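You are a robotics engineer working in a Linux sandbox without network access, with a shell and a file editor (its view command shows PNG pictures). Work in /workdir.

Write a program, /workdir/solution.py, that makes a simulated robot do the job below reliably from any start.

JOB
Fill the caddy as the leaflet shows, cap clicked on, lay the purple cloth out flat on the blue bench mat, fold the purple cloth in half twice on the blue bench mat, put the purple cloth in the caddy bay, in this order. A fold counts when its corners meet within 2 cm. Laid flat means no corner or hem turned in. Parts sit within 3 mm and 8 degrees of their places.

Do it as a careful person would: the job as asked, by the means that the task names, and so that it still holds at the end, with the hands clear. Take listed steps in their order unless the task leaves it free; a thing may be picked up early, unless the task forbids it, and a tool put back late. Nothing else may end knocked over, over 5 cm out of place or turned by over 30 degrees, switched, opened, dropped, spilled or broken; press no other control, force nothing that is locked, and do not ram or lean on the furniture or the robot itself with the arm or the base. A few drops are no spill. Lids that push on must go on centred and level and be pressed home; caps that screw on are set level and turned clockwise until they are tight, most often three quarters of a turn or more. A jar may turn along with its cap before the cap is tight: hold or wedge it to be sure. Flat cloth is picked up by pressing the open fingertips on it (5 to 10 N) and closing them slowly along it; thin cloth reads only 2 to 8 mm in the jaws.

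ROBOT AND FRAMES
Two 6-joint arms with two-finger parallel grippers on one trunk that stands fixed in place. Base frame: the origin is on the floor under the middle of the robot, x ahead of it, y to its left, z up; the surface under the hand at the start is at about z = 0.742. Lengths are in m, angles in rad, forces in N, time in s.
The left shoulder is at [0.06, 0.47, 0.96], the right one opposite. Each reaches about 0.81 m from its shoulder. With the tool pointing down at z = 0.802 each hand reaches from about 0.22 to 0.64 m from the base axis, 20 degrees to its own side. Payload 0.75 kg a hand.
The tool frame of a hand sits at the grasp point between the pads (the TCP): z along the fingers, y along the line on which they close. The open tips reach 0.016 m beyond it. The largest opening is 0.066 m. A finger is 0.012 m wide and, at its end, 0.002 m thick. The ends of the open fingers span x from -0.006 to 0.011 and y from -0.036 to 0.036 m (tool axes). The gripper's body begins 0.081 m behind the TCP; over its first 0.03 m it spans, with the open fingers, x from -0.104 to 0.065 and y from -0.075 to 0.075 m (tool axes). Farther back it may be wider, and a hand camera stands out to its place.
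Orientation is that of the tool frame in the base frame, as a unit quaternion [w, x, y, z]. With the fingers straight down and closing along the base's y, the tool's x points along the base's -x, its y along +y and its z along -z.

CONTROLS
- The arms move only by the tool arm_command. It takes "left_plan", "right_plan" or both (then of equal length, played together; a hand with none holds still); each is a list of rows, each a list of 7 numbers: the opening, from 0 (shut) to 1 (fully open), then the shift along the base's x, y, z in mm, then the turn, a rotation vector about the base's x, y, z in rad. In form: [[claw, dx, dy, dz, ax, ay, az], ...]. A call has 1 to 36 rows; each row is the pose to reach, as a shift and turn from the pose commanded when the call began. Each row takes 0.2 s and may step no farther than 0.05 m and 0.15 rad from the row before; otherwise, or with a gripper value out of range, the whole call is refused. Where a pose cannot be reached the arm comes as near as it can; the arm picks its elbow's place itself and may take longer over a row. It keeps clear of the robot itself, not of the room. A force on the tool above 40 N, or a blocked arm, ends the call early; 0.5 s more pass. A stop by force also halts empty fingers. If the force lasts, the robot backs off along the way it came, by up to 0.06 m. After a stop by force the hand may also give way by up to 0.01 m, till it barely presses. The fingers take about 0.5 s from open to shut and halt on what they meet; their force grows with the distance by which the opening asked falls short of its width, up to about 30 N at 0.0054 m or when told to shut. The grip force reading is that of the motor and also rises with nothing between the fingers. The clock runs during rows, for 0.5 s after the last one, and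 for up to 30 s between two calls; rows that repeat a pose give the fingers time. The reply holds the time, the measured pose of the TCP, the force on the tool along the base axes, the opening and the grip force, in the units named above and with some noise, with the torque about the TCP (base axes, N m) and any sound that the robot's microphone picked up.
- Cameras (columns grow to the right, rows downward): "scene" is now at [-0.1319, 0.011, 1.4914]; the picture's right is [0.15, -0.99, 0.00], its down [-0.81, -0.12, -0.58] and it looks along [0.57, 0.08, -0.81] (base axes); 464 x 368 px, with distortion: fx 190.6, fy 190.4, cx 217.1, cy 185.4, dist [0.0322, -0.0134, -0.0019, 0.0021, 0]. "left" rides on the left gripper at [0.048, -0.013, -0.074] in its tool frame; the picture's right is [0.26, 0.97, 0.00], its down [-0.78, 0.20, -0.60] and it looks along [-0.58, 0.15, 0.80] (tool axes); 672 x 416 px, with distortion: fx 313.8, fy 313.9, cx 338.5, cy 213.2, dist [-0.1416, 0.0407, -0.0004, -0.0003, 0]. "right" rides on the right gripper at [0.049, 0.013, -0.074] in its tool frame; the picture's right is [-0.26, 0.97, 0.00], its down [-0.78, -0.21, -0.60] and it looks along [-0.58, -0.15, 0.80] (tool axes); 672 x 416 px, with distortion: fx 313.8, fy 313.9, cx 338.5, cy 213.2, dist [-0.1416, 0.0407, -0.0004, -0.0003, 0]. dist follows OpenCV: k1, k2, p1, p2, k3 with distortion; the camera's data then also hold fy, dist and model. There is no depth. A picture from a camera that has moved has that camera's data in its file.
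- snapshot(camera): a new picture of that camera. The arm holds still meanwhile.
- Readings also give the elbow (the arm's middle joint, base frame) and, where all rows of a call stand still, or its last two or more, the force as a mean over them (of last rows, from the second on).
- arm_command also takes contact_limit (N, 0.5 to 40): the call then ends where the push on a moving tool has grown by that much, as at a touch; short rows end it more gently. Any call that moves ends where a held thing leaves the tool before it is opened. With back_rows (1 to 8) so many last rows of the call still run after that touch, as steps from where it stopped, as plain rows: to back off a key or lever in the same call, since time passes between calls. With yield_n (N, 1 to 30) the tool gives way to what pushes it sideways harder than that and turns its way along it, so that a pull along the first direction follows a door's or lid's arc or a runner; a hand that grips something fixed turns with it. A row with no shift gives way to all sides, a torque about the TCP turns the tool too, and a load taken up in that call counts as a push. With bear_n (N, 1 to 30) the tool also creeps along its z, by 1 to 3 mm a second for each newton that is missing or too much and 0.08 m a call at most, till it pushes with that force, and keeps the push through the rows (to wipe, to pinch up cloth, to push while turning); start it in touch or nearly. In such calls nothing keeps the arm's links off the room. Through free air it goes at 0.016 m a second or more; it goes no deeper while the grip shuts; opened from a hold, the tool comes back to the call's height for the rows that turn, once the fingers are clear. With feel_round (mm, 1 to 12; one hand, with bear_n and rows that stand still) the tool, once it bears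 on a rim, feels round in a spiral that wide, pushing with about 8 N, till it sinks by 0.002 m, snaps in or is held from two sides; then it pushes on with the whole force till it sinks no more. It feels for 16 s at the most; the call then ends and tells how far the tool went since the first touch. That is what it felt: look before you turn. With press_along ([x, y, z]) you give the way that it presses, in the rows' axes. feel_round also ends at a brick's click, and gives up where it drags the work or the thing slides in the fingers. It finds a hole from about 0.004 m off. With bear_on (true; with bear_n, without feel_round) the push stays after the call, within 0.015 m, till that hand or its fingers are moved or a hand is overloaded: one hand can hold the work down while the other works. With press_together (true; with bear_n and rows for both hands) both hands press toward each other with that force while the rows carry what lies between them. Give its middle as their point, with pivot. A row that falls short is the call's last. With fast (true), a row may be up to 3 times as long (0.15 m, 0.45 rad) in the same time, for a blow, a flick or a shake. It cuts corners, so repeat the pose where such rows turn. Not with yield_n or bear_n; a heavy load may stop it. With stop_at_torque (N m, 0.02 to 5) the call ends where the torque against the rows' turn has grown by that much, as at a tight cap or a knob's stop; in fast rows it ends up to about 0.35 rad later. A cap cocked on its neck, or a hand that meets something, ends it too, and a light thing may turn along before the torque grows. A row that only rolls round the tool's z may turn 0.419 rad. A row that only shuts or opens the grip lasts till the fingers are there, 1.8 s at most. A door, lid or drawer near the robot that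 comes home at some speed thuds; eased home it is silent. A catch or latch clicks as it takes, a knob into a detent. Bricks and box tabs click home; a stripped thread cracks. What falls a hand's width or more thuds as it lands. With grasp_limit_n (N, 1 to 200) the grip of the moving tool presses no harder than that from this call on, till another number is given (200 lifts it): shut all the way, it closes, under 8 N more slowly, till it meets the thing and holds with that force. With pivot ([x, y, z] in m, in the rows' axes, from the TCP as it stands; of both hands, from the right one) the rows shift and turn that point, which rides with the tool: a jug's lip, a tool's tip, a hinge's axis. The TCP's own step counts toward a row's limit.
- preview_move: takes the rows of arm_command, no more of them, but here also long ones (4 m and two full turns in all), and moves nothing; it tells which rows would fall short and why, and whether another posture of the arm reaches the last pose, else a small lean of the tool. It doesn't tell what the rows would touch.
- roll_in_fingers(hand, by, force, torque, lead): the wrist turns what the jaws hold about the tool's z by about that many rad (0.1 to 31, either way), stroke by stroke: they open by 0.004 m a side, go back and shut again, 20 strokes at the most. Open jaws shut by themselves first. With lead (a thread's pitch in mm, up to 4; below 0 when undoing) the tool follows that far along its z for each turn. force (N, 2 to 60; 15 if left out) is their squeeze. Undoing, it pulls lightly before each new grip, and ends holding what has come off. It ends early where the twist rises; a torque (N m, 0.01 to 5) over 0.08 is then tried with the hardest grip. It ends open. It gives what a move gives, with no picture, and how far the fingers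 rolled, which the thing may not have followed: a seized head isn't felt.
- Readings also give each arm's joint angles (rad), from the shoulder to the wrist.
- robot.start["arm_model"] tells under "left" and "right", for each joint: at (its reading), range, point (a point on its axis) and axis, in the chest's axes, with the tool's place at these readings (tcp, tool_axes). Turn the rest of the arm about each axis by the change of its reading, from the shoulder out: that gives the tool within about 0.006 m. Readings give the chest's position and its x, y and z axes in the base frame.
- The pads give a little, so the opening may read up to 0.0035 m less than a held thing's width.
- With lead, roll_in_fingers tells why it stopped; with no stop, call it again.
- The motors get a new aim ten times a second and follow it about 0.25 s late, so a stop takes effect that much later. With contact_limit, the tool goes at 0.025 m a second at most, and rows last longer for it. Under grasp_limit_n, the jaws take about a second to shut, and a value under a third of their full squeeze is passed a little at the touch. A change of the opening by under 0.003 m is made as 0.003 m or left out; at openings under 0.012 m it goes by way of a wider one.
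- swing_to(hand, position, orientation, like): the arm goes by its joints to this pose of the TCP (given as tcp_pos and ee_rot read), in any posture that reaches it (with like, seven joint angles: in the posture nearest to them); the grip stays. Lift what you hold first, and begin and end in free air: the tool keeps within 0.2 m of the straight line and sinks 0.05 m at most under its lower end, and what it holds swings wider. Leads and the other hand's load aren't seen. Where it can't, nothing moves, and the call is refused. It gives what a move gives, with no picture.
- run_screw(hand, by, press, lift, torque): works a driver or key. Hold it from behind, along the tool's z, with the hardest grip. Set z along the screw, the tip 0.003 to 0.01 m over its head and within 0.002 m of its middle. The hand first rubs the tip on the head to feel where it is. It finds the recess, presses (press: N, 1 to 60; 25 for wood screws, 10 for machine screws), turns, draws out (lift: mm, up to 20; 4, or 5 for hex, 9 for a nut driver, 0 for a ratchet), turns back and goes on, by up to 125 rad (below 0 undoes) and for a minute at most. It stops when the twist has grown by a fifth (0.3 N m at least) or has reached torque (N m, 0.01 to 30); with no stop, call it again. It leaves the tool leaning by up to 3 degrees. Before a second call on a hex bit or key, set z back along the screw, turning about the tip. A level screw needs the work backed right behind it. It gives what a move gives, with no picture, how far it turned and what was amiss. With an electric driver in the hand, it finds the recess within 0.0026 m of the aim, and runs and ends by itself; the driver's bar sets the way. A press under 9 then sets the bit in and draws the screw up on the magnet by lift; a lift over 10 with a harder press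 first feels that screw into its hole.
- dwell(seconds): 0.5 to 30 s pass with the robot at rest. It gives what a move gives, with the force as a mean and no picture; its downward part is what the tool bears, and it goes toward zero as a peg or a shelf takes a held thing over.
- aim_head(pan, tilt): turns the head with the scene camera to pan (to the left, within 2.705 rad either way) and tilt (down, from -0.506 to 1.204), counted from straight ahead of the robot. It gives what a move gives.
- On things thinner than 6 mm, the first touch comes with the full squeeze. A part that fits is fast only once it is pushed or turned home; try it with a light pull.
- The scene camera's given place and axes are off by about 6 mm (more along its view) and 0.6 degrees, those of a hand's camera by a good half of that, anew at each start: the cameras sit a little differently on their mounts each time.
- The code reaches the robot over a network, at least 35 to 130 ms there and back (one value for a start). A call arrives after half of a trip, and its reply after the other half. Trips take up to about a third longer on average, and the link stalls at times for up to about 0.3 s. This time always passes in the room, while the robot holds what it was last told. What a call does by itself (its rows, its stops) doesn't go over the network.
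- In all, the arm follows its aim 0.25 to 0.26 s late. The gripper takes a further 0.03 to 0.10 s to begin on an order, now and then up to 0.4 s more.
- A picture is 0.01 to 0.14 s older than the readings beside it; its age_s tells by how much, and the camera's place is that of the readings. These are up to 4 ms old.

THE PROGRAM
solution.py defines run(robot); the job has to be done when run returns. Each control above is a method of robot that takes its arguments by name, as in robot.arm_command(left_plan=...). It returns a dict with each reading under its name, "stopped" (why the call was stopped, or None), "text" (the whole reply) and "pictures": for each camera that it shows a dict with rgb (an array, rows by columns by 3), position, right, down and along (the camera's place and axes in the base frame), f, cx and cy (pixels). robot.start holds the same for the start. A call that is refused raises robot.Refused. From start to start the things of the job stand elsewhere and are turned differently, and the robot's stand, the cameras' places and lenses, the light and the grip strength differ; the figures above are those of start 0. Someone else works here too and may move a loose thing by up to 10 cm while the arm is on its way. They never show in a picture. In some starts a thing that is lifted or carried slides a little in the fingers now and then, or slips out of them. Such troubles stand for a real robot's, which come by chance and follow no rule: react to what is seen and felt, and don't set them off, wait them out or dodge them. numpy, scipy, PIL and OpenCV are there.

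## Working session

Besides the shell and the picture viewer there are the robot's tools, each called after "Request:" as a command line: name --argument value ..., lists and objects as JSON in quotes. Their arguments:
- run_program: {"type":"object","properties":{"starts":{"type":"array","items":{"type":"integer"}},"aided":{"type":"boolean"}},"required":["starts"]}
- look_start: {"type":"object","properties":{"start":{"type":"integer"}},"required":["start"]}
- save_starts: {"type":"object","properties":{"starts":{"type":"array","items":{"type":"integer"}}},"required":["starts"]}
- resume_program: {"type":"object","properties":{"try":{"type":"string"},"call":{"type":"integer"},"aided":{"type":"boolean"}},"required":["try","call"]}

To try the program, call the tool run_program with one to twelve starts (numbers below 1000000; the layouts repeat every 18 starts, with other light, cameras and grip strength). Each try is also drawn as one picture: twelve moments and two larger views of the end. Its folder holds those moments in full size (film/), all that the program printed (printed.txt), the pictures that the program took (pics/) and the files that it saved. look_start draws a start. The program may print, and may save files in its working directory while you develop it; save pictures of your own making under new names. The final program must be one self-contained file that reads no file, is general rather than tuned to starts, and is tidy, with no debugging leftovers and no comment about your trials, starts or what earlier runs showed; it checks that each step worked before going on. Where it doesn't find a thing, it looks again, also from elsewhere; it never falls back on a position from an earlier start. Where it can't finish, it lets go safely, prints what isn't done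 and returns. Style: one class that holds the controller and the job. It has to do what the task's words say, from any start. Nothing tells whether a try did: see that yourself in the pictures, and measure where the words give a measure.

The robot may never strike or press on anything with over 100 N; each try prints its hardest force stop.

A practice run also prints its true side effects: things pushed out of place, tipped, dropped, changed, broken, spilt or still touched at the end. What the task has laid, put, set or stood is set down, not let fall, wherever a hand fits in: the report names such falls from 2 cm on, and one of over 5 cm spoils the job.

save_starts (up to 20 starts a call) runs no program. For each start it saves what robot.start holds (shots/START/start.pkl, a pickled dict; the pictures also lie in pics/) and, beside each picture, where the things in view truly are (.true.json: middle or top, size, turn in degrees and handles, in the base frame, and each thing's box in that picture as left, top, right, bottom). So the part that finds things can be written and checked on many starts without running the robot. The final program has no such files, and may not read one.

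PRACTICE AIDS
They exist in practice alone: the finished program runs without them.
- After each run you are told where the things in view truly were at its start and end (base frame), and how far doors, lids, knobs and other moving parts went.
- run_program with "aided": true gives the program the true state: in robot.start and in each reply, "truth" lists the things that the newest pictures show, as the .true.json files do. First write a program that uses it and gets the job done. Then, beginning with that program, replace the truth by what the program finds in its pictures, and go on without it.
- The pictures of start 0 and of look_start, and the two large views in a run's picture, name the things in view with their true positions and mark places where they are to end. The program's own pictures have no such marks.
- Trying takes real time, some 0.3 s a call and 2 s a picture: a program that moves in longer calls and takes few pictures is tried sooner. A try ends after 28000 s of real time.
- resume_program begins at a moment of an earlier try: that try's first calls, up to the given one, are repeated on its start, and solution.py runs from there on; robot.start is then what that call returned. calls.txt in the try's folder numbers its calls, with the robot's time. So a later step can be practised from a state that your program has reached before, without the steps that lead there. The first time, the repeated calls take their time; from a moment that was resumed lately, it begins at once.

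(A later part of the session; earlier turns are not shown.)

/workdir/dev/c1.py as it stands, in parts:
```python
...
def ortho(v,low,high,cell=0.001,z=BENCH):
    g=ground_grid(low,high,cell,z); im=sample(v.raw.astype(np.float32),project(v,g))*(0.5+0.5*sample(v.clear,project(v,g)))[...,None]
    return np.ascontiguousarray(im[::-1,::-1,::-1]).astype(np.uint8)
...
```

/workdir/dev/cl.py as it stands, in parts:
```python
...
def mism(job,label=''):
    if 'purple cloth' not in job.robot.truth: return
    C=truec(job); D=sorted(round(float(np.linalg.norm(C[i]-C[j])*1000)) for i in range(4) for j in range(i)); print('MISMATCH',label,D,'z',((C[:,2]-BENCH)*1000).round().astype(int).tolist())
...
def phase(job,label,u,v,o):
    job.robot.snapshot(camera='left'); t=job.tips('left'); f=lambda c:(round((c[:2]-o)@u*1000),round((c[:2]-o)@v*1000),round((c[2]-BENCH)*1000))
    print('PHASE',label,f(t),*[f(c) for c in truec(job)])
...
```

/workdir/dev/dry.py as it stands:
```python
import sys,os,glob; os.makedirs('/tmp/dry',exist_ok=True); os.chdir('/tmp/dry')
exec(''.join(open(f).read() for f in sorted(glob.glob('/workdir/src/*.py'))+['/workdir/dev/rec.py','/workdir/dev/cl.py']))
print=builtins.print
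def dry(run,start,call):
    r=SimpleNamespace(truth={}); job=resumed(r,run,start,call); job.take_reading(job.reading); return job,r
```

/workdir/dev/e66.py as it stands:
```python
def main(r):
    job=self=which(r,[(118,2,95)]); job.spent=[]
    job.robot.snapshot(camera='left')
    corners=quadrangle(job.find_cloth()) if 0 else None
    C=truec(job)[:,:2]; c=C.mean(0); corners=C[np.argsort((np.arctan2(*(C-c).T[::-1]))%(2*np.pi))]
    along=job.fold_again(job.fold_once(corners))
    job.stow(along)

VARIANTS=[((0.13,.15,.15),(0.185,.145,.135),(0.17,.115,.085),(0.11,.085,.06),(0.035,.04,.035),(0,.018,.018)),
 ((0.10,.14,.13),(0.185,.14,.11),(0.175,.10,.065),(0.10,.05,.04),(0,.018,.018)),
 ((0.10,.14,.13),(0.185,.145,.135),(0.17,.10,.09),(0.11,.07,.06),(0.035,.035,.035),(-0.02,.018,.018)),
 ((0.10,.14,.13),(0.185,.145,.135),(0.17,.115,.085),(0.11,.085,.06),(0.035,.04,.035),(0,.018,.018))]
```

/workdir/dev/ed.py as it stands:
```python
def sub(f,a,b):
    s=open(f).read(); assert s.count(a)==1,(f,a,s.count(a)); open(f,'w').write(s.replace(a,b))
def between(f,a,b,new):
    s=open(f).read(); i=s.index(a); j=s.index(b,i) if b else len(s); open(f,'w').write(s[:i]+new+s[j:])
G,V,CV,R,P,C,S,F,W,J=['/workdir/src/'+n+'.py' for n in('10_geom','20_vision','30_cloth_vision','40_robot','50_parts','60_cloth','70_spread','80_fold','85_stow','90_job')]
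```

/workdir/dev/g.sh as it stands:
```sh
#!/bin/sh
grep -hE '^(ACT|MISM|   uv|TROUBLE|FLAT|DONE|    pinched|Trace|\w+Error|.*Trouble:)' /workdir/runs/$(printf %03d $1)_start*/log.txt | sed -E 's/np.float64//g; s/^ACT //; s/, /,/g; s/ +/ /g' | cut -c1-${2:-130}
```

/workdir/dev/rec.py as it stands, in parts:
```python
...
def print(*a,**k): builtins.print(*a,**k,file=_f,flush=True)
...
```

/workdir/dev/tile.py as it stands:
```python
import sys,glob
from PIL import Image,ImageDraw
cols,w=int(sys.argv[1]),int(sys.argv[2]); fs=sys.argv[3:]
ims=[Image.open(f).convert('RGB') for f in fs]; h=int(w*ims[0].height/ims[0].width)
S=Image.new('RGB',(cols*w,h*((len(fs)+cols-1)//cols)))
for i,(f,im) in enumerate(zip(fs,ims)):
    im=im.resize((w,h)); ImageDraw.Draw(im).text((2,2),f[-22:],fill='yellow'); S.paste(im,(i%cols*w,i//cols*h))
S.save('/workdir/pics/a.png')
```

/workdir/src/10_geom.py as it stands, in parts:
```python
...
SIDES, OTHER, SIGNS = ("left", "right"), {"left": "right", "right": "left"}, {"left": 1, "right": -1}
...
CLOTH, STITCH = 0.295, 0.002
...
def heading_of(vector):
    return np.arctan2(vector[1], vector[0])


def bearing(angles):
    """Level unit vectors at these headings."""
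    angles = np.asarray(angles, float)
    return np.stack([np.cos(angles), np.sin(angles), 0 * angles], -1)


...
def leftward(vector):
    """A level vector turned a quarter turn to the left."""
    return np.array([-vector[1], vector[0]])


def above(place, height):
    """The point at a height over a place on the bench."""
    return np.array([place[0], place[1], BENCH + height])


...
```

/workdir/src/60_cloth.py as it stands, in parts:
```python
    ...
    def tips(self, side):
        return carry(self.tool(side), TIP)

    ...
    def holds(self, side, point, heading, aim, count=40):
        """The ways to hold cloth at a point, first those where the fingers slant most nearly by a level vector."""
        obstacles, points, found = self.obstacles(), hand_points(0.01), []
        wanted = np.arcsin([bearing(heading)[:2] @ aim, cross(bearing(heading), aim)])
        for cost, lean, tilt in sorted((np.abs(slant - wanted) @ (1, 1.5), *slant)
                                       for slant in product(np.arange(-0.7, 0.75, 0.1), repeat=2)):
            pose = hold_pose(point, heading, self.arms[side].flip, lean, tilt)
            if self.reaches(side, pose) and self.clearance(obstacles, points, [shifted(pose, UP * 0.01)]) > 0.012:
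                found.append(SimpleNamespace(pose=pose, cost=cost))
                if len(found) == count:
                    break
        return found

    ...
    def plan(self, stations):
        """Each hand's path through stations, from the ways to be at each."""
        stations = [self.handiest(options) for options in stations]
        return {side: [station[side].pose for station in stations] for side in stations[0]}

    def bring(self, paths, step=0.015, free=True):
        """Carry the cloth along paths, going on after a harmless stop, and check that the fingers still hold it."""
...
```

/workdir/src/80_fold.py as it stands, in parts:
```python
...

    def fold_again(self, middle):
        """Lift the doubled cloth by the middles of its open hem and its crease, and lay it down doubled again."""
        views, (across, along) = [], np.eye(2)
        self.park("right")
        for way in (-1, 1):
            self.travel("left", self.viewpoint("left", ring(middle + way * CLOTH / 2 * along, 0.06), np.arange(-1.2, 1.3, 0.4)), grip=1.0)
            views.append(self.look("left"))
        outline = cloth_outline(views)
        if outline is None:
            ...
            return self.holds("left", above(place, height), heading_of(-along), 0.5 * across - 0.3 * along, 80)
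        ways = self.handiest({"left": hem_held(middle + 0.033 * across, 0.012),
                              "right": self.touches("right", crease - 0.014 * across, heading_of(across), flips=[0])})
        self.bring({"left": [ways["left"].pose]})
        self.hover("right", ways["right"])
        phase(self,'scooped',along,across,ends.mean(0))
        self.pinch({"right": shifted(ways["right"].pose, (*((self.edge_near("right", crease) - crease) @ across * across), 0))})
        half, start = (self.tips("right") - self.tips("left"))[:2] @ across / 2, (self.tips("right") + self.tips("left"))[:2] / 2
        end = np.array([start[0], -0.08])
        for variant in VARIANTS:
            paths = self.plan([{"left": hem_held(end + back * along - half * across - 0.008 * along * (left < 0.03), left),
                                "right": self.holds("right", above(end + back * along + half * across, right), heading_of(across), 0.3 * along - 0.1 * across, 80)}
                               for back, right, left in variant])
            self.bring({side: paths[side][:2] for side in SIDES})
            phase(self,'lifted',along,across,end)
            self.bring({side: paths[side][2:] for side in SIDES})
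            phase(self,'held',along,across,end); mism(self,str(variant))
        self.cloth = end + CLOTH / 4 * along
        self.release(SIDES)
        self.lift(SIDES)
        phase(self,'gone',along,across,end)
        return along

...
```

View /workdir/pics/a.png

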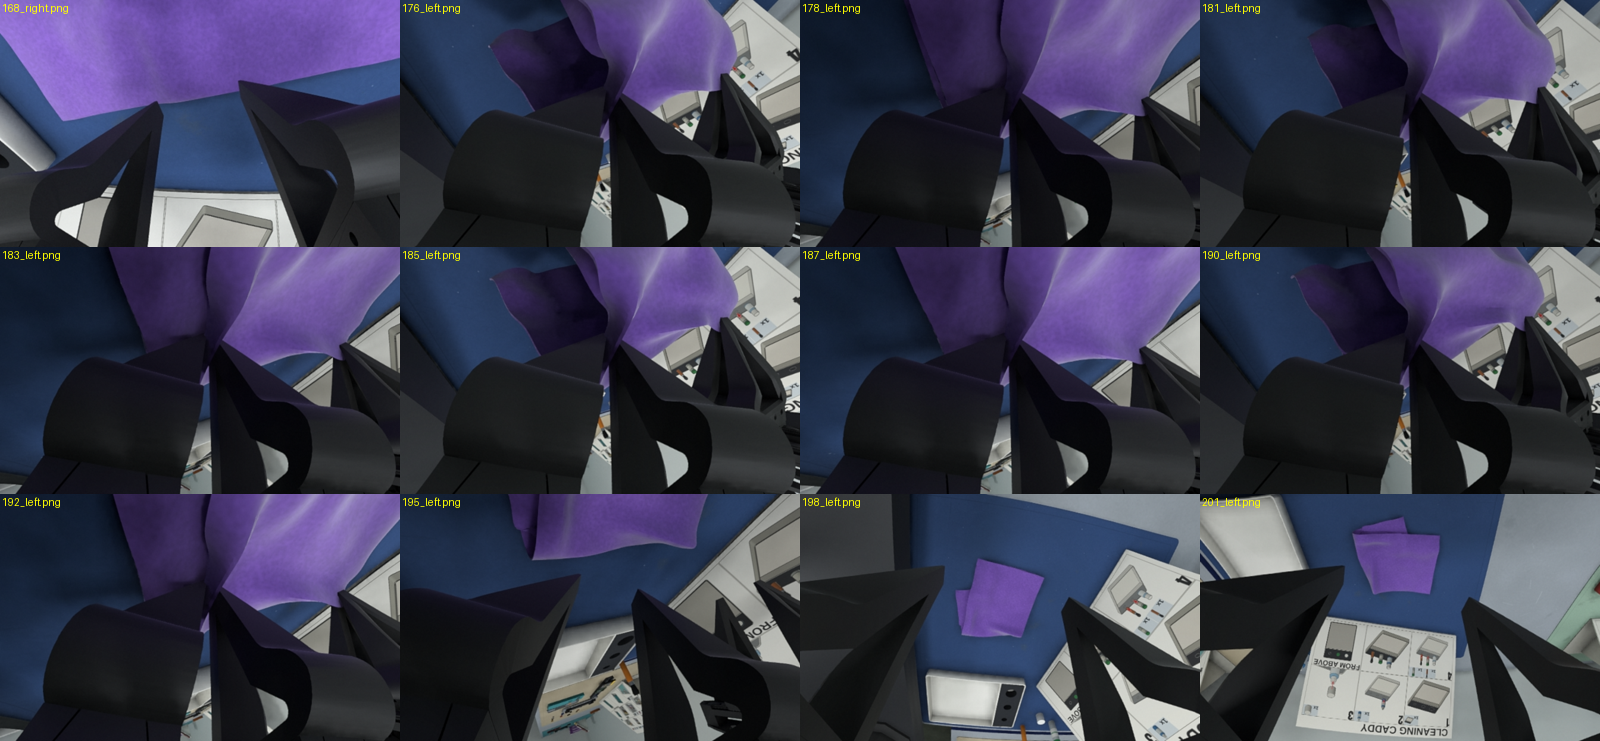

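```bash
cd /workdir; cat old/src17/80_fold.py; grep -n "def hold_pose" -A12 src/*.py; grep -n "def tool_pose" -A10 src/*.py; grep -n "def hand_points" -A22 src/*.py;  grep -n "def obstacles" -A32 src/*.py
```

```text
    # ------------------------------------------------------------ folding

    def folding_place(self):
        """Where the cloth folded once suits both hands best: the near end of its open hem, and that hem's direction."""
        angle, x, y = (grid.ravel() for grid in np.meshgrid(
            np.arange(0.1, 1.3, 0.05), np.arange(0.2, 0.4, 0.005), np.arange(-0.2, 0.2, 0.005)))
        along, across = np.c_[np.sin(angle), np.cos(angle)], np.c_[np.cos(angle), -np.sin(angle)]

        def spot(far, wide):
            return np.c_[x, y] + (far * along + wide * across) * CLOTH / 2

        def reach(side, far, wide):
            return np.linalg.norm(spot(far, wide) - self.arms[side].points[0][:2], axis=1)
        margins = [x - 0.245, 0.61 - reach("left", 0.1, 0.1), 0.69 - reach("left", 1.9, 0.95),
                   0.725 - reach("right", 1.85, 0.95), 0.67 - reach("right", 1.5, 0.85),
                   self.from_leaflet(spot(2, 1)) - 0.005, self.from_leaflet(spot(2.4, 0.5)),
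                   np.linalg.norm(spot(0, 1.5) - self.parts["bottle"][:2, 3], axis=1) - 0.09]
        for far in (0, 1, 2):
            margins += [0.012 - outside(self.landmark("mat"), MAT_HALF, spot(far, wide)) for wide in (0, 1)]
            margins += [outside(self.landmark("caddy"), CADDY_HALF, spot(far / 2, 1)) - 0.025]
        best = np.argmin(np.exp(-np.array(margins) / 0.008).sum(0) + 0.5 * (angle - 0.9) ** 2)
        return spot(0, 0)[best], along[best]

    def aim_at_middle(self, side, touch, hem):
        """Go over a hem's middle and correct the touch by a close look at the hem and its ends."""
        middle, along = hem.mean(0), unit(hem[1] - hem[0])
        self.hover(side, touch, height=0.075)
        outline = self.close_up(side, middle, 0.19)
        offsets = outline.points[outline.seen] - middle
        ends = [offsets[np.linalg.norm(offsets + middle - end, axis=1) < 0.04] @ along for end in hem]
        slide = (np.percentile(ends[0], 20) + np.percentile(ends[1], 80)) / 2 if min(map(len, ends)) > 25 else 0.0
        nearest = offsets[np.argmin(np.linalg.norm(offsets, axis=1))]
        print('ACT slide',round(slide*1000,1),[len(e) for e in ends])
        touch.pose = shifted(touch.pose, (*(nearest + (slide - nearest @ along) * along), 0))

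    def fold_once(self, corners, near, along):
        """Lift the sheet by the middles of its side hems and lay it down doubled; the right hand keeps its hold."""
        hems = {"left": corners[:2], "right": corners[2:]}
        inward = {side: unit((hems[OTHER[side]] - hems[side]).sum(0)) for side in SIDES}
        touches = self.handiest({side: self.touches(side, hems[side].mean(0) + 0.014 * inward[side], heading_of(inward[side]), flips=[0])
                                 for side in SIDES})
        for side in SIDES:
            self.aim_at_middle(side, touches[side], hems[side])
        half = np.linalg.norm(carry(touches["left"].pose, TIP) - carry(touches["right"].pose, TIP)) / 2
        across, centre, yaw, end_yaw = -leftward(along), corners.mean(0), heading_of(inward["left"]), heading_of(-along)
        end = near + CLOTH / 2 * along + (CLOTH / 2 - 0.012) * across
        stations = [self.between_hands(centre + share * (end - 0.185 * across - centre), 0.16 - 0.015 * share, yaw + share * (end_yaw - yaw), half)
                    for share in np.linspace(0, 1, 4)]
        stations += [self.between_hands(end - back * across, height, end_yaw, half, lead)
                     for back, height, lead in ((0.18, 0.135, 0), (0.11, 0.107, 0), (0.035, 0.04, -0.3), (0, 0.018, -0.3))]
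        paths = self.plan(stations)
        self.pinch({side: touch.pose for side, touch in touches.items()})
        self.bring(paths)
        self.cloth = near + CLOTH / 2 * (along + across / 2)
        self.release(["left"])
        self.lift(["left"])

    def open_corner(self, outline, place, along, across):
        """The outermost corner of the layers near a place, whose hems run from it in these two directions."""
        points = outline.points[outline.seen & (np.linalg.norm(outline.points - place, axis=1) < 0.045)]
        if len(points) < 12:
            raise Trouble("a corner of the folded cloth is not in its place")
        return sum(direction * np.percentile(points @ direction, 8) for direction in (along, across))

    def take_corners(self, near, along):
        """Scoop up both layers at their near corner; where the lower one stays, set the upper one back from it and try again."""
        across, heading = -leftward(along), heading_of(along)
        bite = INSET * across + (PINCH / 2 - OVERHANG) * along
        ways = self.handiest({"left": self.touches("left", near + bite, heading - np.pi / 2, PINCH / 2 * along),
                              "right": self.holds("right", self.tips("right"), heading - 0.3, -0.6 * across, 80)})
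        self.bring({"right": [ways["right"].pose]})
        for _ in range(4):
            self.hover("left", ways["left"])
            outline = self.close_up("left", near + INSET * across)
            edge = outline.points[outline.seen & (np.linalg.norm(outline.points - near - INSET * across, axis=1) < 0.03)]
            near = near + along * np.percentile((edge - near) @ along, 10)
            ways["left"].place = near + bite
            patch = lattice(above(near + (INSET - 0.03) * across, 0.002), (*(0.03 * along), 0), (*(0.03 * across), 0), spacing=0.002)
            if self.scoop_layers("left", ways["left"], along, patch, 0.032):
                return
        raise Trouble("the lower layer's corner does not come up")

    def fold_again(self, near, along):
        """Carry the near end of the doubled cloth over to its far end: its crease in the right hand, its corners in the left."""
        across, crease, views = -leftward(along), self.tips("right")[:2], []
        for corner in (near + CLOTH * along, near):
            self.travel("left", self.viewpoint("left", ring(corner, 0.06), np.arange(-1.2, 1.3, 0.4)), grip=1.0)
            views.append(self.look("left"))
        outline = cloth_outline(views)
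        if outline is None:
            raise Trouble("the folded cloth is not to be seen")
        near, far = self.open_corner(outline, near, along, across), self.open_corner(outline, near + CLOTH * along, -along, across)
        length, along = np.linalg.norm(far - near), unit(far - near)
        across, heading = -leftward(along), heading_of(along)
        mism(self,f'half {length:.3f} {(crease[:2]-near)@across:.3f} {outline.area/CLOTH**2:.2f}')
        phase(self,'half',along,across,far)
        self.take_corners(near, along)
        start = self.tips("left")[:2]

        def over(*steps):
            ends = far + INSET * across - 0.043 * along, crease + along * ((far - crease) @ along - 0.027)
            return self.plan([{
                "left": self.holds("left", above(start + share * (ends[0] - start), height), heading - np.pi / 2,
                                   0.3 * across - 0.64 * max(2 * share - 1, -0.2) * along),
                "right": self.holds("right", above(crease + share * (ends[1] - crease), height + 0.006),
                                    heading - np.pi * min(share + 0.04, 1), -0.45 * across, 80)} for share, height in steps])
        self.bring(over((0.3, 0.085), (0.5, 0.10), (0.7, 0.08), (0.9, 0.04), (1, 0.018)))
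        self.cloth = far + CLOTH / 4 * (across - along)
        phase(self,'held',along,across,far)
        self.release(["right"], 0.3)
        self.release(["left"], 0.55)
        phase(self,'open',along,across,far)
        self.move({side: [shifted(self.tool(side), UP * 0.02 - 0.04 * self.tool(side)[:3, 2])] for side in SIDES}, step=0.015)
        phase(self,'gone',along,across,far)
        return along

    def find_packet(self, along):
        """The corners of the twice folded cloth, anticlockwise from its open one."""
        outline = self.find_cloth()
        corners = quadrangle(outline, heading_of(along))
        sides = np.linalg.norm(corners - np.roll(corners, 1, 0), axis=1)
        mism(self,'packet'); uv(self,along,-leftward(along),corners[0])
        print('ACT packet',(sides*1000).round(),(cKDTree(outline.points).query(corners)[0]*1000).round())
        if np.abs(sides - CLOTH / 2 - 0.004).max() > 0.02 or outside(self.landmark("mat"), MAT_HALF, corners).max() > 0.035:
            raise Trouble("the cloth is not neatly folded")
        return corners
src/10_geom.py:267:def hold_pose(point, heading, flip, lean, tilt=0.0):
src/10_geom.py-268-    """The tool's pose with the fingertips at a point, closing across a heading, leaning along it and tilted to its left."""
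src/10_geom.py-269-    slanted = turn(UP * heading) @ turn((tilt, 0, 0))
src/10_geom.py-270-    return frame(point, slanted) @ tool_pose((0, 0, 0), 0, lean, flip * np.pi) @ frame(-TIP)
src/10_geom.py-271-
src/10_geom.py-272-
src/10_geom.py-273-def tilted(pose, angle):
src/10_geom.py-274-    """A tool's pose turned about its fingertips so that the one on its y side goes down."""
src/10_geom.py-275-    return pose @ frame(TIP, turn((angle, 0, 0))) @ frame(-TIP)
src/10_geom.py-276-
src/10_geom.py-277-
src/10_geom.py-278-def leftward(vector):
src/10_geom.py-279-    """A level vector turned a quarter turn to the left."""
src/10_geom.py:121:def tool_pose(position, heading=0.0, lean=0.0, roll=0.0):
src/10_geom.py-122-    """Fingers down and leaning out towards a heading, then rolled about their own axis."""
src/10_geom.py-123-    return frame(position, turn(UP * heading) @ turn((0, -lean, 0)) @ turn(UP * roll) @ np.diag([-1.0, 1.0, -1.0]))
src/10_geom.py-124-
src/10_geom.py-125-
src/10_geom.py-126-def slopes(function, at, step=1e-5):
src/10_geom.py-127-    """A function's value, and its derivatives along the last axis."""
src/10_geom.py-128-    value = function(at)
src/10_geom.py-129-    return value, np.stack([(function(at + step * axis) - value) / step for axis in np.eye(len(at))], -1)
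src/10_geom.py-130-
src/10_geom.py-131-
src/10_geom.py:186:def hand_points(gap):
src/10_geom.py-187-    """Points on the fingers, their rail, the wrist and the two camera mounts, in the tool's frame."""
src/10_geom.py-188-    blocks = [((-0.028, 0.028), max(0.063, gap / 2 + 0.044), (-0.105, -0.075)), ((-0.104, -0.04), 0.023, (-0.13, -0.083)),
src/10_geom.py-189-              ((0.04, 0.065), 0.025, (-0.09, -0.066)), ((-0.025, 0.025), 0.025, (-0.2, -0.12))]
src/10_geom.py-190-    pieces = [lattice((x[0], -y, z[0]), (x[1] - x[0], 0, 0), (0, 2 * y, 0), (0, 0, z[1] - z[0]), spacing=0.019) for x, y, z in blocks]
src/10_geom.py-191-    for share in np.linspace(0, 1, 11):
src/10_geom.py-192-        section = lattice((-0.004 - 0.026 * share, gap / 2, 0.016 - 0.097 * share), (0.013 + 0.035 * share, 0, 0),
src/10_geom.py-193-                          (0, 0.003 + 0.04 * share, 0), spacing=0.016)
src/10_geom.py-194-        pieces += [section, section * (1, -1, 1)]
src/10_geom.py-195-    return np.vstack(pieces)
src/10_geom.py-196-
src/10_geom.py-197-
src/10_geom.py-198-def trunk_points():
src/10_geom.py-199-    """Points on the front of the trunk's top."""
src/10_geom.py-200-    return lattice((TRUNK_FRONT + 0.01, -0.6, TRUNK_TOP), (-0.1, 0, 0), (0, 1.2, 0), spacing=0.05)
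src/10_geom.py-201-
src/10_geom.py-202-
src/10_geom.py-203-def leaflet_points():
src/10_geom.py-204-    """Points on the leaflet's easel, in the frame of its lower front edge."""
src/10_geom.py-205-    corner, across = np.array([0, -LEAFLET_HALF, 0]), np.array([0, 2 * LEAFLET_HALF, 0])
src/10_geom.py-206-    back = LEAFLET_TOP - (LEAFLET_FOOT, 0, 0)
src/10_geom.py-207-    ends = [lattice(corner + end + share * LEAFLET_TOP, ((1 - share) * LEAFLET_FOOT, 0, 0))
src/10_geom.py-208-            for end in (0, across) for share in np.linspace(0, 1, 27)]
src/40_robot.py:123:    def obstacles(self, *skipped, arm=None):
src/40_robot.py-124-        """The things on the bench, and an arm if asked, as a tree of points."""
src/40_robot.py-125-        points = [carry(self.leaflet, leaflet_points())]
src/40_robot.py-126-        if arm:
src/40_robot.py-127-            tool, hand = self.tool(arm), hand_points(self.gap(arm))
src/40_robot.py-128-            wrist, ball = carry(tool, (0, 0, -HAND)), 0.04 * unit(lattice((-1, -1, -1), *2 * np.eye(3), spacing=0.7))
src/40_robot.py-129-            bones = [lattice(wrist, end - wrist, spacing=0.03) for end in (self.reading[arm + "_elbow"], carry(tool, (0, 0, -0.13)))]
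src/40_robot.py-130-            points += [carry(tool, hand), (np.vstack(bones)[:, None] + ball).reshape(-1, 3)]
src/40_robot.py-131-        points += [] if "caddy" in skipped else [carry(self.landmark("caddy"), caddy_points())]
src/40_robot.py-132-        points += [carry(pose, part_points(name)) for name, pose in self.parts.items() if name not in skipped]
src/40_robot.py-133-        return cKDTree(np.vstack(points))
src/40_robot.py-134-
src/40_robot.py-135-    @staticmethod
src/40_robot.py-136-    def clearance(obstacles, points, poses, spacing=0.012):
src/40_robot.py-137-        """How near points that ride with the tool come to the obstacles on the way through these poses."""
src/40_robot.py-138-        way = [poses[0]]
src/40_robot.py-139-        for start, end in zip(poses, poses[1:]):
src/40_robot.py-140-            change = difference(start, end)
src/40_robot.py-141-            count = int((np.linalg.norm(change[:3]) + 0.15 * np.linalg.norm(change[3:])) / spacing) + 1
src/40_robot.py-142-            way += [nudge(start, change * (index + 1) / count) for index in range(count)]
src/40_robot.py-143-        placed = np.array([carry(pose, points) for pose in way])
src/40_robot.py-144-        from_trunk = np.maximum(placed[..., 0] - TRUNK_FRONT, placed[..., 2] - TRUNK_TOP).min() - 0.012
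src/40_robot.py-145-        from_bench = (placed[..., 2] + 0.012 * (points[:, 2] > -0.03)).min() - BENCH
src/40_robot.py-146-        return min(obstacles.query(placed, distance_upper_bound=0.03)[0].min(), from_trunk, from_bench, 0.03)
src/40_robot.py-147-
src/40_robot.py-148-    def reaches(self, side, *poses):
src/40_robot.py-149-        """Whether the arm goes through these poses well within its joints' range."""
src/40_robot.py-150-        angles = np.array([posture(self.arms[side], pose) for pose in poses])
src/40_robot.py-151-        return bool(np.all((angles > EASY_RANGE[0]) & (angles < EASY_RANGE[1])) and np.all(np.abs(np.diff(angles[:, 5])) < 3))
src/40_robot.py-152-
src/40_robot.py-153-    def heading(self, side, point):
src/40_robot.py-154-        """The direction in which an arm points when it reaches for a point."""
src/40_robot.py-155-        return heading_of(np.asarray(point)[:2] - self.arms[side].points[0][:2])
```

```bash
cd /workdir; grep -n "def dry" -A14 dev/ortho.py; head -12 dev/ortho.py | cut -c1-200; grep -n "PHASE scooped" -B3 -A8 runs/130_start2/log.txt | cut -c1-200; cat dev/mk.sh; sed -n 95,135p runs/130_start2/calls.txt | tr '\n' ';' | cut -c1-1500; head -5 runs/130_start2/calls.txt
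```

```text
# ortho.py RUN:START:idx,idx ... : top views of the cloth from logged pictures, with true corners and found corners
exec(open('/workdir/dev/dry.py').read())
sys.path.insert(0,'/workdir/dev')
from view import load,rgb as _rgb,sheet
def views_of(run,start,idx,log=None):
    log=log or load(run,start); out=[]
    for k in idx:
        job,r=dry(run,start,k); (c,p),=log[k][2]['pictures'].items(); v=job.make_view(c,dict(p,rgb=_rgb(p))); job.register(v); out.append(v)
    return out,job,r
def topview(views,o,C=None,half=0.24,cell=0.0012,label=''):
    c=o.centre; grid=ground_grid(c-half,c+half,cell,BENCH+0.002); acc=0; W=1e-9
    for v in views:
60-  #37 t=319.5 arm_command l n=7 p=[0.3157, -0.0289, 0.765] F=[0.5, -1.9, 0.2] gap=0.0037 gf=32.5  w=9.8 
61-  #38 t=324.1 arm_command r n=19 p=[0.4129, -0.0389, 0.807] F=[-4.0, -5.3, 0.1] gap=0.0442 gf=0.0  w=20.6 
62-  #39 snapshot {'camera': 'left'}
63:PHASE scooped (1, 31, 12) (128, 1, 1) (-130, -5, 7) (-128, -4, 4) (114, 6, 1)
64-  #40 snapshot {'camera': 'right'}
65-    look [ 0.2 -0.6  2.3 -0.9 -1.  -0.5 -0.4 -0.3 -0.5 -0.4 -0.2 -0.5] 9 32 caddy 0.41
66-  #41 t=326.6 arm_command r n=5 p=[0.4216, -0.0373, 0.7766] F=[-2.6, -2.1, 1.0] gap=0.0442 gf=0.1  w=9.7 
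67-  #42 t=328.5 arm_command r n=6 p=[0.4213, -0.0347, 0.7604] F=[0.9, 1.3, 8.4] gap=0.0442 gf=0.8  w=8.8 
68-     down [array([ 0.1,  1. , -1.8])]
69-  #43 t=329.9 arm_command r n=4 p=[0.4213, -0.0347, 0.7605] F=[1.2, -0.1, 8.1] gap=0.0442 gf=0.2 {'bear_n': 6, 'press_along': [0, 0, -1]} w=6.8 
70-  #44 t=337.7 arm_command r n=11 p=[0.4211, -0.035, 0.7605] F=[1.5, 0.7, 9.3] gap=0.0075 gf=23.7 {'bear_n': 6, 'press_along': [0, 0, -1]} w=39.2 
71-  #45 t=339.3 arm_command r n=5 p=[0.4189, -0.0341, 0.7896] F=[-0.2, -0.9, -2.7] gap=0.0031 gf=8.5  w=6.1 
#!/bin/sh
cd /workdir; cat src/*.py dev/rec.py dev/cl.py dev/$1.py > solution.py; python3 -m py_compile solution.py && echo built
95 237.5 s snapshot;96 237.8 s snapshot;97 242.7 s arm_command;98 242.8 s snapshot;99 249.4 s arm_command;100 249.5 s snapshot;101 253.3 s arm_command;102 255.2 s arm_command;103 256.6 s arm_command;104 264.9 s arm_command;105 266.6 s arm_command;106 275.1 s arm_command;107 276.1 s arm_command;108 277.7 s arm_command;109 279.9 s arm_command;110 283.9 s arm_command;111 287.6 s arm_command;112 287.7 s snapshot;113 292.0 s arm_command;114 292.1 s snapshot;115 293.0 s snapshot;116 295.9 s arm_command;117 295.9 s snapshot;118 297.8 s arm_command;119 299.9 s arm_command;120 301.3 s arm_command;121 302.7 s arm_command;122 304.1 s arm_command;123 305.6 s arm_command;124 307.6 s arm_command;125 309.0 s arm_command;126 310.4 s arm_command;127 311.8 s arm_command;128 313.3 s arm_command;129 314.7 s arm_command;130 316.4 s arm_command;131 316.4 s snapshot;132 319.5 s arm_command;133 324.1 s arm_command;134 324.2 s snapshot;135 324.3 s snapshot;
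1 3.6 s arm_command
2 3.7 s snapshot
3 9.2 s arm_command
4 9.3 s snapshot
5 12.2 s arm_command
```

```bash
cd /workdir; python3 - <<'E'
exec(open('/workdir/dev/ed.py').read())
between(F,"        end = np.array([start[0], -0.08])","        self.cloth = end + CLOTH / 4 * along",'''        yaw = heading_of(across)
        for end, end_yaw, slant, lead in VARIANTS:
            end, along = np.array(end), leftward(bearing(end_yaw)[:2])
            across = -leftward(along)
            start = (self.tips("right") + self.tips("left"))[:2] / 2
            top = end + 0.185 * along
            steps = [(start + share * (top - start), 0.145, yaw + share * (end_yaw - yaw), 0.5, 0) for share in (0.4, 0.7)]
            steps += [(end + back * along, height, end_yaw, slant, lead) for back, height in ((0.185, 0.14), (0.17, 0.105), (0.11, 0.075), (0.035, 0.038), (0, 0.018))]
            paths = self.plan([self.doubled(*step, half) for step in steps])
            print('ACT dirs',[((p[:2,2]@across).round(2),(p[:2,2]@along).round(2)) for p in paths['left'][2:]])
            self.bring({side: paths[side][:3] for side in SIDES})
            phase(self,'lifted',along,across,end)
            self.bring({side: paths[side][3:] for side in SIDES})
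            phase(self,'held',along,across,end); mism(self,str((end,end_yaw,slant,lead)))
            yaw = end_yaw
''')
sub(F,"    def fold_again(self, middle):",'''    def doubled(self, centre, height, yaw, slant, lead, half):
        """The ways to hold the doubled cloth taut along a yaw, from its open hem to its crease."""
        across = bearing(yaw)[:2]
        along = leftward(across)
        return {"left": self.holds("left", above(centre - half * across, height), yaw - np.pi / 2, slant * across + lead * along, 80),
                "right": self.holds("right", above(centre + half * across, height), yaw, 0.3 * along - 0.1 * across, 80)}

    def fold_again(self, middle):''')
sub(C,"product(np.arange(-0.7, 0.75, 0.1), repeat=2)","product(np.arange(-1.0, 1.05, 0.1), repeat=2)")
E
cat > /tmp/t1.py <<'E'
exec(open('/workdir/dev/ortho.py').read())
import time
job,r=dry(130,2,45)
for end,ey,slant,lead in [((0.28,-0.02),-1.57,0.8,0.6),((0.28,-0.02),-1.57,0.85,0.0),((0.28,-0.02),-1.57,0.3,0.7),((0.30,-0.04),-1.0,0.8,0.6),((0.30,-0.04),-1.0,0.3,0.7),((0.28,-0.02),-1.57,0.8,-0.4)]:
    end=np.array(end); along=leftward(bearing(ey)[:2]); across=-leftward(along); t=time.time()
    try:
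        P=job.plan([job.doubled(end+b*along,h,ey,slant,lead,0.052) for b,h in ((0.185, 0.14), (0.17, 0.105), (0.11, 0.075), (0.035, 0.038), (0, 0.018))])
        print(end,ey,slant,lead,[[(float((p[:2,2]@across).round(2)),float((p[:2,2]@along).round(2))) for p in P[s]] for s in SIDES],time.time()-t)
    except Trouble as e: print(end,ey,slant,lead,e)
E
python3 /tmp/t1.py
```

```text
Traceback (most recent call last):
  File "/tmp/t1.py", line 1, in <module>
    exec(open('/workdir/dev/ortho.py').read())
    ~~~~^^^^^^^^^^^^^^^^^^^^^^^^^^^^^^^^^^^^^^
  File "<string>", line 25, in <module>
IndexError: list index out of range
```

```bash
cd /workdir; sed -i "1s#.*#exec(open('/workdir/dev/dry.py').read())#" /tmp/t1.py; cat dev/dry.py | cut -c1-220; python3 /tmp/t1.py
```

```text
import sys,os,glob; os.makedirs('/tmp/dry',exist_ok=True); os.chdir('/tmp/dry')
exec(''.join(open(f).read() for f in sorted(glob.glob('/workdir/src/*.py'))+['/workdir/dev/rec.py','/workdir/dev/cl.py']))
print=builtins.print
def dry(run,start,call):
    r=SimpleNamespace(truth={}); job=resumed(r,run,start,call); job.take_reading(job.reading); return job,r
[ 0.28 -0.02] -1.57 0.8 0.6 [[(0.72, 0.39), (0.72, 0.39), (0.77, 0.2), (0.78, 0.1), (0.78, -0.1)], [(-0.1, 0.29), (-0.1, 0.29), (-0.1, 0.29), (-0.1, 0.2), (-0.2, 0.19)]] 2.69748592376709
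[ 0.28 -0.02] -1.57 0.85 0.0 [[(0.84, 0.0), (0.84, 0.0), (0.84, 0.0), (0.84, 0.0), (0.84, -0.1)], [(-0.1, 0.29), (-0.1, 0.29), (-0.1, 0.29), (-0.1, 0.2), (-0.2, 0.19)]] 2.6779325008392334
[ 0.28 -0.02] -1.57 0.3 0.7 [[(0.21, 0.72), (0.21, 0.72), (0.21, 0.72), (0.29, 0.2), (0.29, -0.1)], [(-0.3, 0.28), (-0.3, 0.28), (-0.3, 0.28), (-0.3, 0.28), (-0.2, 0.19)]] 2.807433843612671
[ 0.3  -0.04] -1.0 0.8 0.6 [[(0.65, 0.56), (0.65, 0.56), (0.65, 0.56), (0.69, -0.48), (0.55, -0.64)], [(-0.2, 0.29), (-0.1, 0.29), (-0.1, 0.29), (-0.1, 0.29), (-0.1, 0.29)]] 2.764045238494873
[ 0.3  -0.04] -1.0 0.3 0.7 [[(0.21, 0.72), (0.21, 0.72), (0.21, 0.72), (0.3, 0.0), (0.27, -0.39)], [(-0.3, 0.28), (-0.3, 0.28), (-0.3, 0.28), (-0.2, 0.29), (-0.2, 0.29)]] 2.619086265563965
[ 0.28 -0.02] -1.57 0.8 -0.4 [[(0.59, -0.39), (0.84, -0.1), (0.78, -0.39), (0.72, -0.39), (0.72, -0.39)], [(-0.1, 0.29), (-0.1, 0.29), (-0.1, 0.29), (-0.1, 0.2), (-0.2, 0.19)]] 2.9420952796936035
```

```bash
cd /workdir; python3 - <<'E'
s=open('dev/e66.py').read(); s=s[:s.index('VARIANTS')]+"VARIANTS=[((0.29,-0.02),-1.57,0.85,0.0),((0.29,-0.02),-1.57,0.3,0.7),((0.29,-0.02),-1.57,0.72,0.55)]\n"; open('dev/e66.py','w').write(s)
E
sh dev/mk.sh e66
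```

```text
built
```

Request:
resume_program --try "118_start2" --call 95 --aided true

```text
start 2: the program ran to its end; ended at 381 s after 55 calls; force stops 0; side effects: cc cloth is still touched; picture: runs/131_start2/film.png
truly, at the start (base frame, m): screen cleaner bottle middle [0.667, -0.368, 0.791], turned 75.0 degrees; swab tube middle [0.611, -0.435, 0.784], turned -158.0 degrees; dust brush middle [0.513, -0.465, 0.793], turned -114.0 degrees; spray cap middle [0.558, -0.4, 0.756], turned -14.0 degrees; purple cloth middle [0.383, 0.35, 0.755], its own corners [[0.433, 0.407, 0.746], [0.349, 0.379, 0.741], [0.28, 0.267, 0.741], [0.485, 0.322, 0.741]], 26% lying open; blue bench mat top [0.455, -0.15, 0.742], turned -90.0 degrees; caddy bay top [0.301, -0.335, 0.746], turned -90.0 degrees; cleaning caddy middle [0.335, -0.335, 0.757], turned -90.0 degrees; leaflet middle [0.657, -0.084, 0.875], turned -105.0 degrees
truly, at the end (base frame, m): screen cleaner bottle middle [0.667, -0.368, 0.791], turned 75.0 degrees; swab tube middle [0.611, -0.435, 0.784], turned -158.0 degrees; spray cap middle [0.558, -0.4, 0.756], turned -14.0 degrees; purple cloth middle [0.407, 0.034, 0.764], its own corners [[0.511, 0.075, 0.743], [0.419, 0.068, 0.743], [0.441, 0.075, 0.743], [0.492, 0.055, 0.744]], 23% lying open; blue bench mat top [0.455, -0.15, 0.742], turned -90.0 degrees; caddy bay top [0.301, -0.335, 0.746], turned -90.0 degrees; cleaning caddy middle [0.335, -0.335, 0.757], turned -90.0 degrees; leaflet middle [0.657, -0.084, 0.875], turned -105.0 degrees
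<run_path>.Trouble: the cloth was not carried all the way
```

```bash
cd /workdir; grep -E "^PHASE|stayed|pinched|MISM|dirs|Trouble" runs/131_start2/log.txt | sed 's/np.float64//g' | cut -c1-260; cd runs/131_start2/pics; python3 /workdir/dev/tile.py 4 400 $(ls *.png | tail -12)
```

```text
    pinched [0.0022, 0.0022]
MISMATCH half 0.303 0.52 [4, 5, 296, 297, 299, 300] z [3, 8, 6, 1]
PHASE half (147, -11, 182) (153, 2, 3) (-146, 3, 8) (-147, 6, 6) (150, 6, 1)
    pinched scoop 0.0035
ACT stayed 0.0 1.0 0.0035 [[-64, 114, -47], [-56, -102, -48], [-56, -98, -47], [-62, 120, -48]]
PHASE scooped (0, 30, 12) (110, 0, 3) (-126, -6, 5) (-122, -4, 3) (113, 4, 1)
    pinched [0.0024]
ACT dirs [((0.84), (0.1)), ((0.84), (0.0)), ((0.84), (0.0)), ((0.84), (0.0)), ((0.84), (0.0))]
PHASE lifted (183, -49, 141) (188, -74, 20) (150, -93, 54) (159, -97, 49) (191, -66, 8)
PHASE held (-4, -53, 24) (100, -102, 1) (35, -112, 1) (54, -111, 1) (111, -86, 1)
MISMATCH (array([ 0.29, -0.02]), -1.57, 0.85, 0.0) [19, 19, 47, 62, 66, 80] z [1, 1, 1, 1]
ACT dirs [((0.21), (0.72)), ((0.21), (0.72)), ((0.21), (0.72)), ((0.29), (0.2)), ((0.3), (0.0))]
PHASE lifted (187, -53, 134) (217, -104, 48) (154, -73, 8) (161, -83, 12) (224, -83, 24)
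PHASE held (0, -56, 21) (84, -111, 1) (68, -93, 1) (74, -95, 2) (98, -99, 1)
MISMATCH (array([ 0.29, -0.02]), -1.57, 0.3, 0.7) [6, 18, 19, 24, 24, 31] z [1, 1, 2, 1]
ACT dirs [((0.45), (0.78)), ((0.49), (0.64)), ((0.69), (0.3)), ((0.71), (0.1)), ((0.72), (0.0))]
PHASE lifted (169, -51, 137) (188, -96, 39) (144, -76, 19) (153, -87, 24) (198, -79, 17)
    raise Trouble("the cloth was not carried all the way")
<run_path>.Trouble: the cloth was not carried all the way
```

View /workdir/pics/a.png

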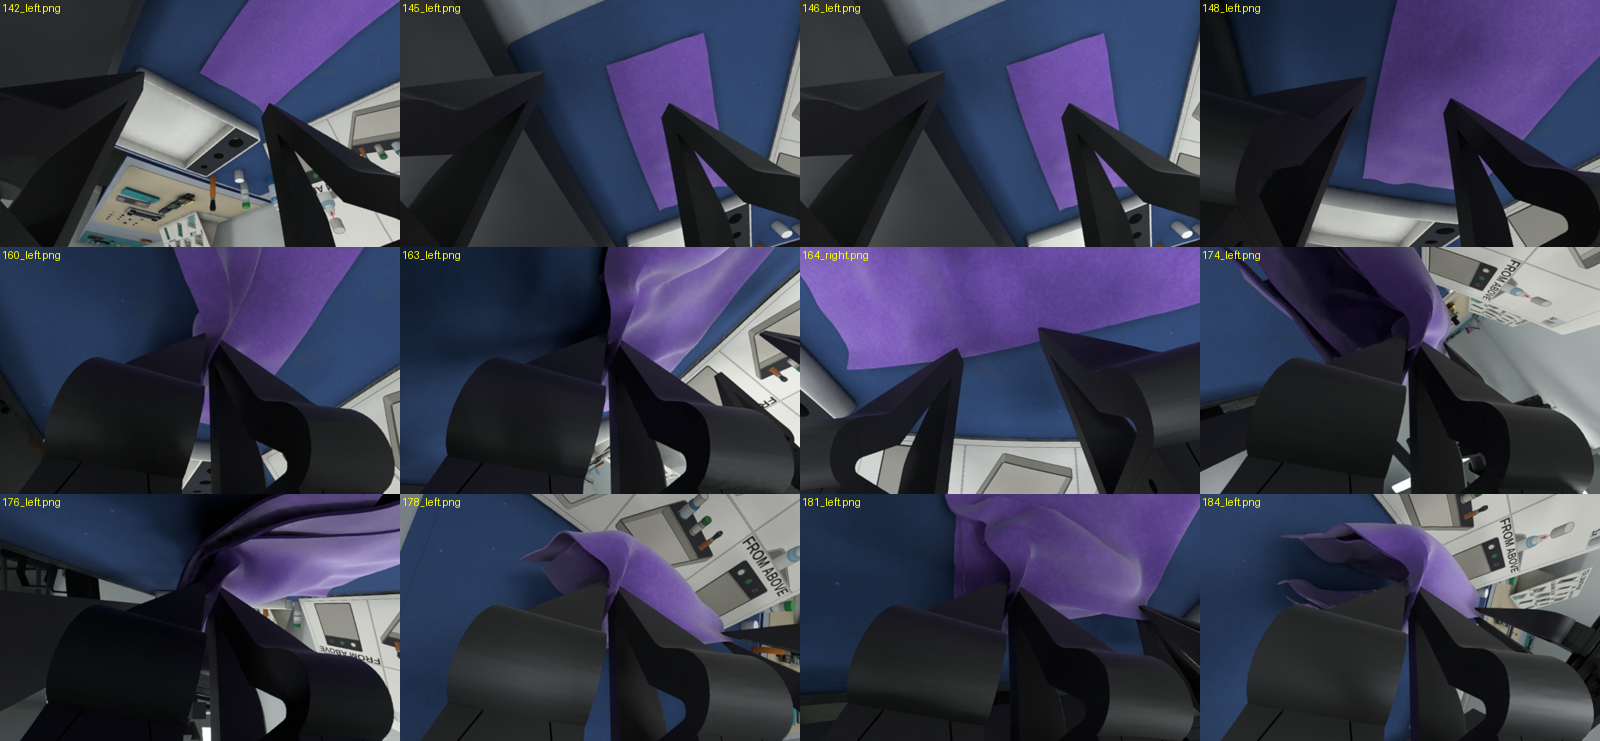

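```bash
cd /workdir; ls *.md *.txt 2>/dev/null; ls dev | tr '\n' ' '; echo; grep -il "straddl\|diagonal" dev/*.py old/*/*.py | tr '\n' ' '; for i in $(seq 20 65); do [ -f dev/e$i.py ] && echo "e$i: $(grep -m2 -E '#|\"\"\"' dev/e$i.py | cut -c1-130 | tr '\n' ' ') $(grep -oE 'def [a-z_0-9]+' dev/e$i.py | cut -c5- | tr '\n' ' ')"; done
```

```text
log.txt
acts.sh b.sh ba1.py ba2.py base.py bav.pkl c1.py c2.py c3.py c4.py cal1.py cal2.py cal3.py cal4.py cal5.py cal6.py cl.py col1.py cs.py d1.py d2.py d3.py d4.py d5.py d6.py d7.py dry.py dry2.py dryrun.py e1.py e10.py e11.py e12.py e13.py e14.py e15.py e16.py e17.py e18.py e19.py e2.py e20.py e21.py e22.py e23.py e24.py e25.py e26.py e27.py e28.py e29.py e3.py e30.py e31.py e32.py e33.py e34.py e35.py e36.py e37.py e38.py e4.py e40.py e41.py e42.py e43.py e44.py e45.py e46.py e47.py e48.py e49.py e5.py e50.py e50x.py e51.py e52.py e52x.py e53.py e54.py e55.py e56.py e57.py e6.py e60.py e61.py e62.py e63.py e64.py e64x.py e65.py e66.py e7.py e8.py e9.py ed.py feat.py feat2.py feat3.py finger.pkl fp.py fp2.py fq.py fr1.py fs.sh g.sh g1.py geo.py gp.py gp2.py hg.py hj.py hm.py id1.py id2.py kin.py kq.py lay.pkl lay.py lb.py lf.py lg.sh lm.py mk.sh mp.py off.py ortho.py os.sh poses.pkl ps.sh pv.pkl pv.py rec.py sh.sh snaps.sh sp.py t1.py t2.py t3.py t4.py t5.py t6.py t7.py t8.py tile.py tp.py tr.py v1.txt v2.py v2.txt v3.py v3.txt v4.txt view.py wt.py z.py z2.py zc.py 
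e20:  main 
e21:  main 
e22:  main rep 
e23:  main 
e24:  main 
e25:  main 
e26:  main 
e27:  main 
e28:  main 
e29:  main 
e30:  main rep 
e31:  main 
e32:  main 
e33:  main 
e34:  main 
e35:  main 
e36:  main 
e37:  main 
e38:  main 
e40:  folds main 
e41:  folds main 
e42:  main 
e43:  main bear scoop 
e44:  trial main 
e45:  main 
e46:  main bear release 
e47:  main 
e48:  main bear 
e49:  halve main 
e50:  main show 
e51:  main 
e52:  main 
e53:  drop main 
e54:  main 
e55:  main 
e56:  main 
e57:  main at 
e60:  main 
e61:  main 
e62:  main 
e63:  main 
e64:  main see take 
e65:  main see grep: warning: stray \ before "
grep: warning: stray \ before "
grep: warning: stray \ before "
grep: warning: stray \ before "
grep: warning: stray \ before "
grep: warning: stray \ before "
grep: warning: stray \ before "
grep: warning: stray \ before "
grep: warning: stray \ before "
grep: warning: stray \ before "
grep: warning: stray \ before "
grep: warning: stray \ before "
grep: warning: stray \ before "
grep: warning: stray \ before "
grep: warning: stray \ before "
grep: warning: stray \ before "
grep: warning: stray \ before "
grep: warning: stray \ before "
grep: warning: stray \ before "
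grep: warning: stray \ before "
grep: warning: stray \ before "
grep: warning: stray \ before "
grep: warning: stray \ before "
grep: warning: stray \ before "
grep: warning: stray \ before "
grep: warning: stray \ before "
grep: warning: stray \ before "
grep: warning: stray \ before "
grep: warning: stray \ before "
grep: warning: stray \ before "
grep: warning: stray \ before "
grep: warning: stray \ before "
grep: warning: stray \ before "
grep: warning: stray \ before "
grep: warning: stray \ before "
grep: warning: stray \ before "
grep: warning: stray \ before "
grep: warning: stray \ before "
grep: warning: stray \ before "
grep: warning: stray \ before "
grep: warning: stray \ before "
grep: warning: stray \ before "
grep: warning: stray \ before "
grep: warning: stray \ before "
grep: warning: stray \ before "
grep: warning: stray \ before "
grep: warning: stray \ before "
grep: warning: stray \ before "
grep: warning: stray \ before "
grep: warning: stray \ before "
grep: warning: stray \ before "
grep: warning: stray \ before "
grep: warning: stray \ before "
grep: warning: stray \ before "
grep: warning: stray \ before "
grep: warning: stray \ before "
grep: warning: stray \ before "
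grep: warning: stray \ before "
grep: warning: stray \ before "
grep: warning: stray \ before "
grep: warning: stray \ before "
grep: warning: stray \ before "
grep: warning: stray \ before "
grep: warning: stray \ before "
grep: warning: stray \ before "
grep: warning: stray \ before "
grep: warning: stray \ before "
grep: warning: stray \ before "
grep: warning: stray \ before "
grep: warning: stray \ before "
grep: warning: stray \ before "
grep: warning: stray \ before "
grep: warning: stray \ before "
grep: warning: stray \ before "
grep: warning: stray \ before "
grep: warning: stray \ before "
grep: warning: stray \ before "
grep: warning: stray \ before "
grep: warning: stray \ before "
grep: warning: stray \ before "
grep: warning: stray \ before "
grep: warning: stray \ before "
grep: warning: stray \ before "
grep: warning: stray \ before "
grep: warning: stray \ before "
grep: warning: stray \ before "
grep: warning: stray \ before "
grep: warning: stray \ before "
grep: warning: stray \ before "
grep: warning: stray \ before "
grep: warning: stray \ before "
grep: warning: stray \ before "
grep: warning: stray \ before "
grep: warning: stray \ before "
grep: warning: stray \ before "
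grep: warning: stray \ before "
grep: warning: stray \ before "
grep: warning: stray \ before "
grep: warning: stray \ before "
grep: warning: stray \ before "
grep: warning: stray \ before "
grep: warning: stray \ before "
grep: warning: stray \ before "
grep: warning: stray \ before "
grep: warning: stray \ before "
grep: warning: stray \ before "
grep: warning: stray \ before "
grep: warning: stray \ before "
grep: warning: stray \ before "
grep: warning: stray \ before "
grep: warning: stray \ before "
grep: warning: stray \ before "
grep: warning: stray \ before "
grep: warning: stray \ before "
grep: warning: stray \ before "
grep: warning: stray \ before "
grep: warning: stray \ before "
grep: warning: stray \ before "
grep: warning: stray \ before "
grep: warning: stray \ before "
grep: warning: stray \ before "
grep: warning: stray \ before "
grep: warning: stray \ before "
grep: warning: stray \ before "
grep: warning: stray \ before "
grep: warning: stray \ before "
grep: warning: stray \ before "
grep: warning: stray \ before "
grep: warning: stray \ before "
```

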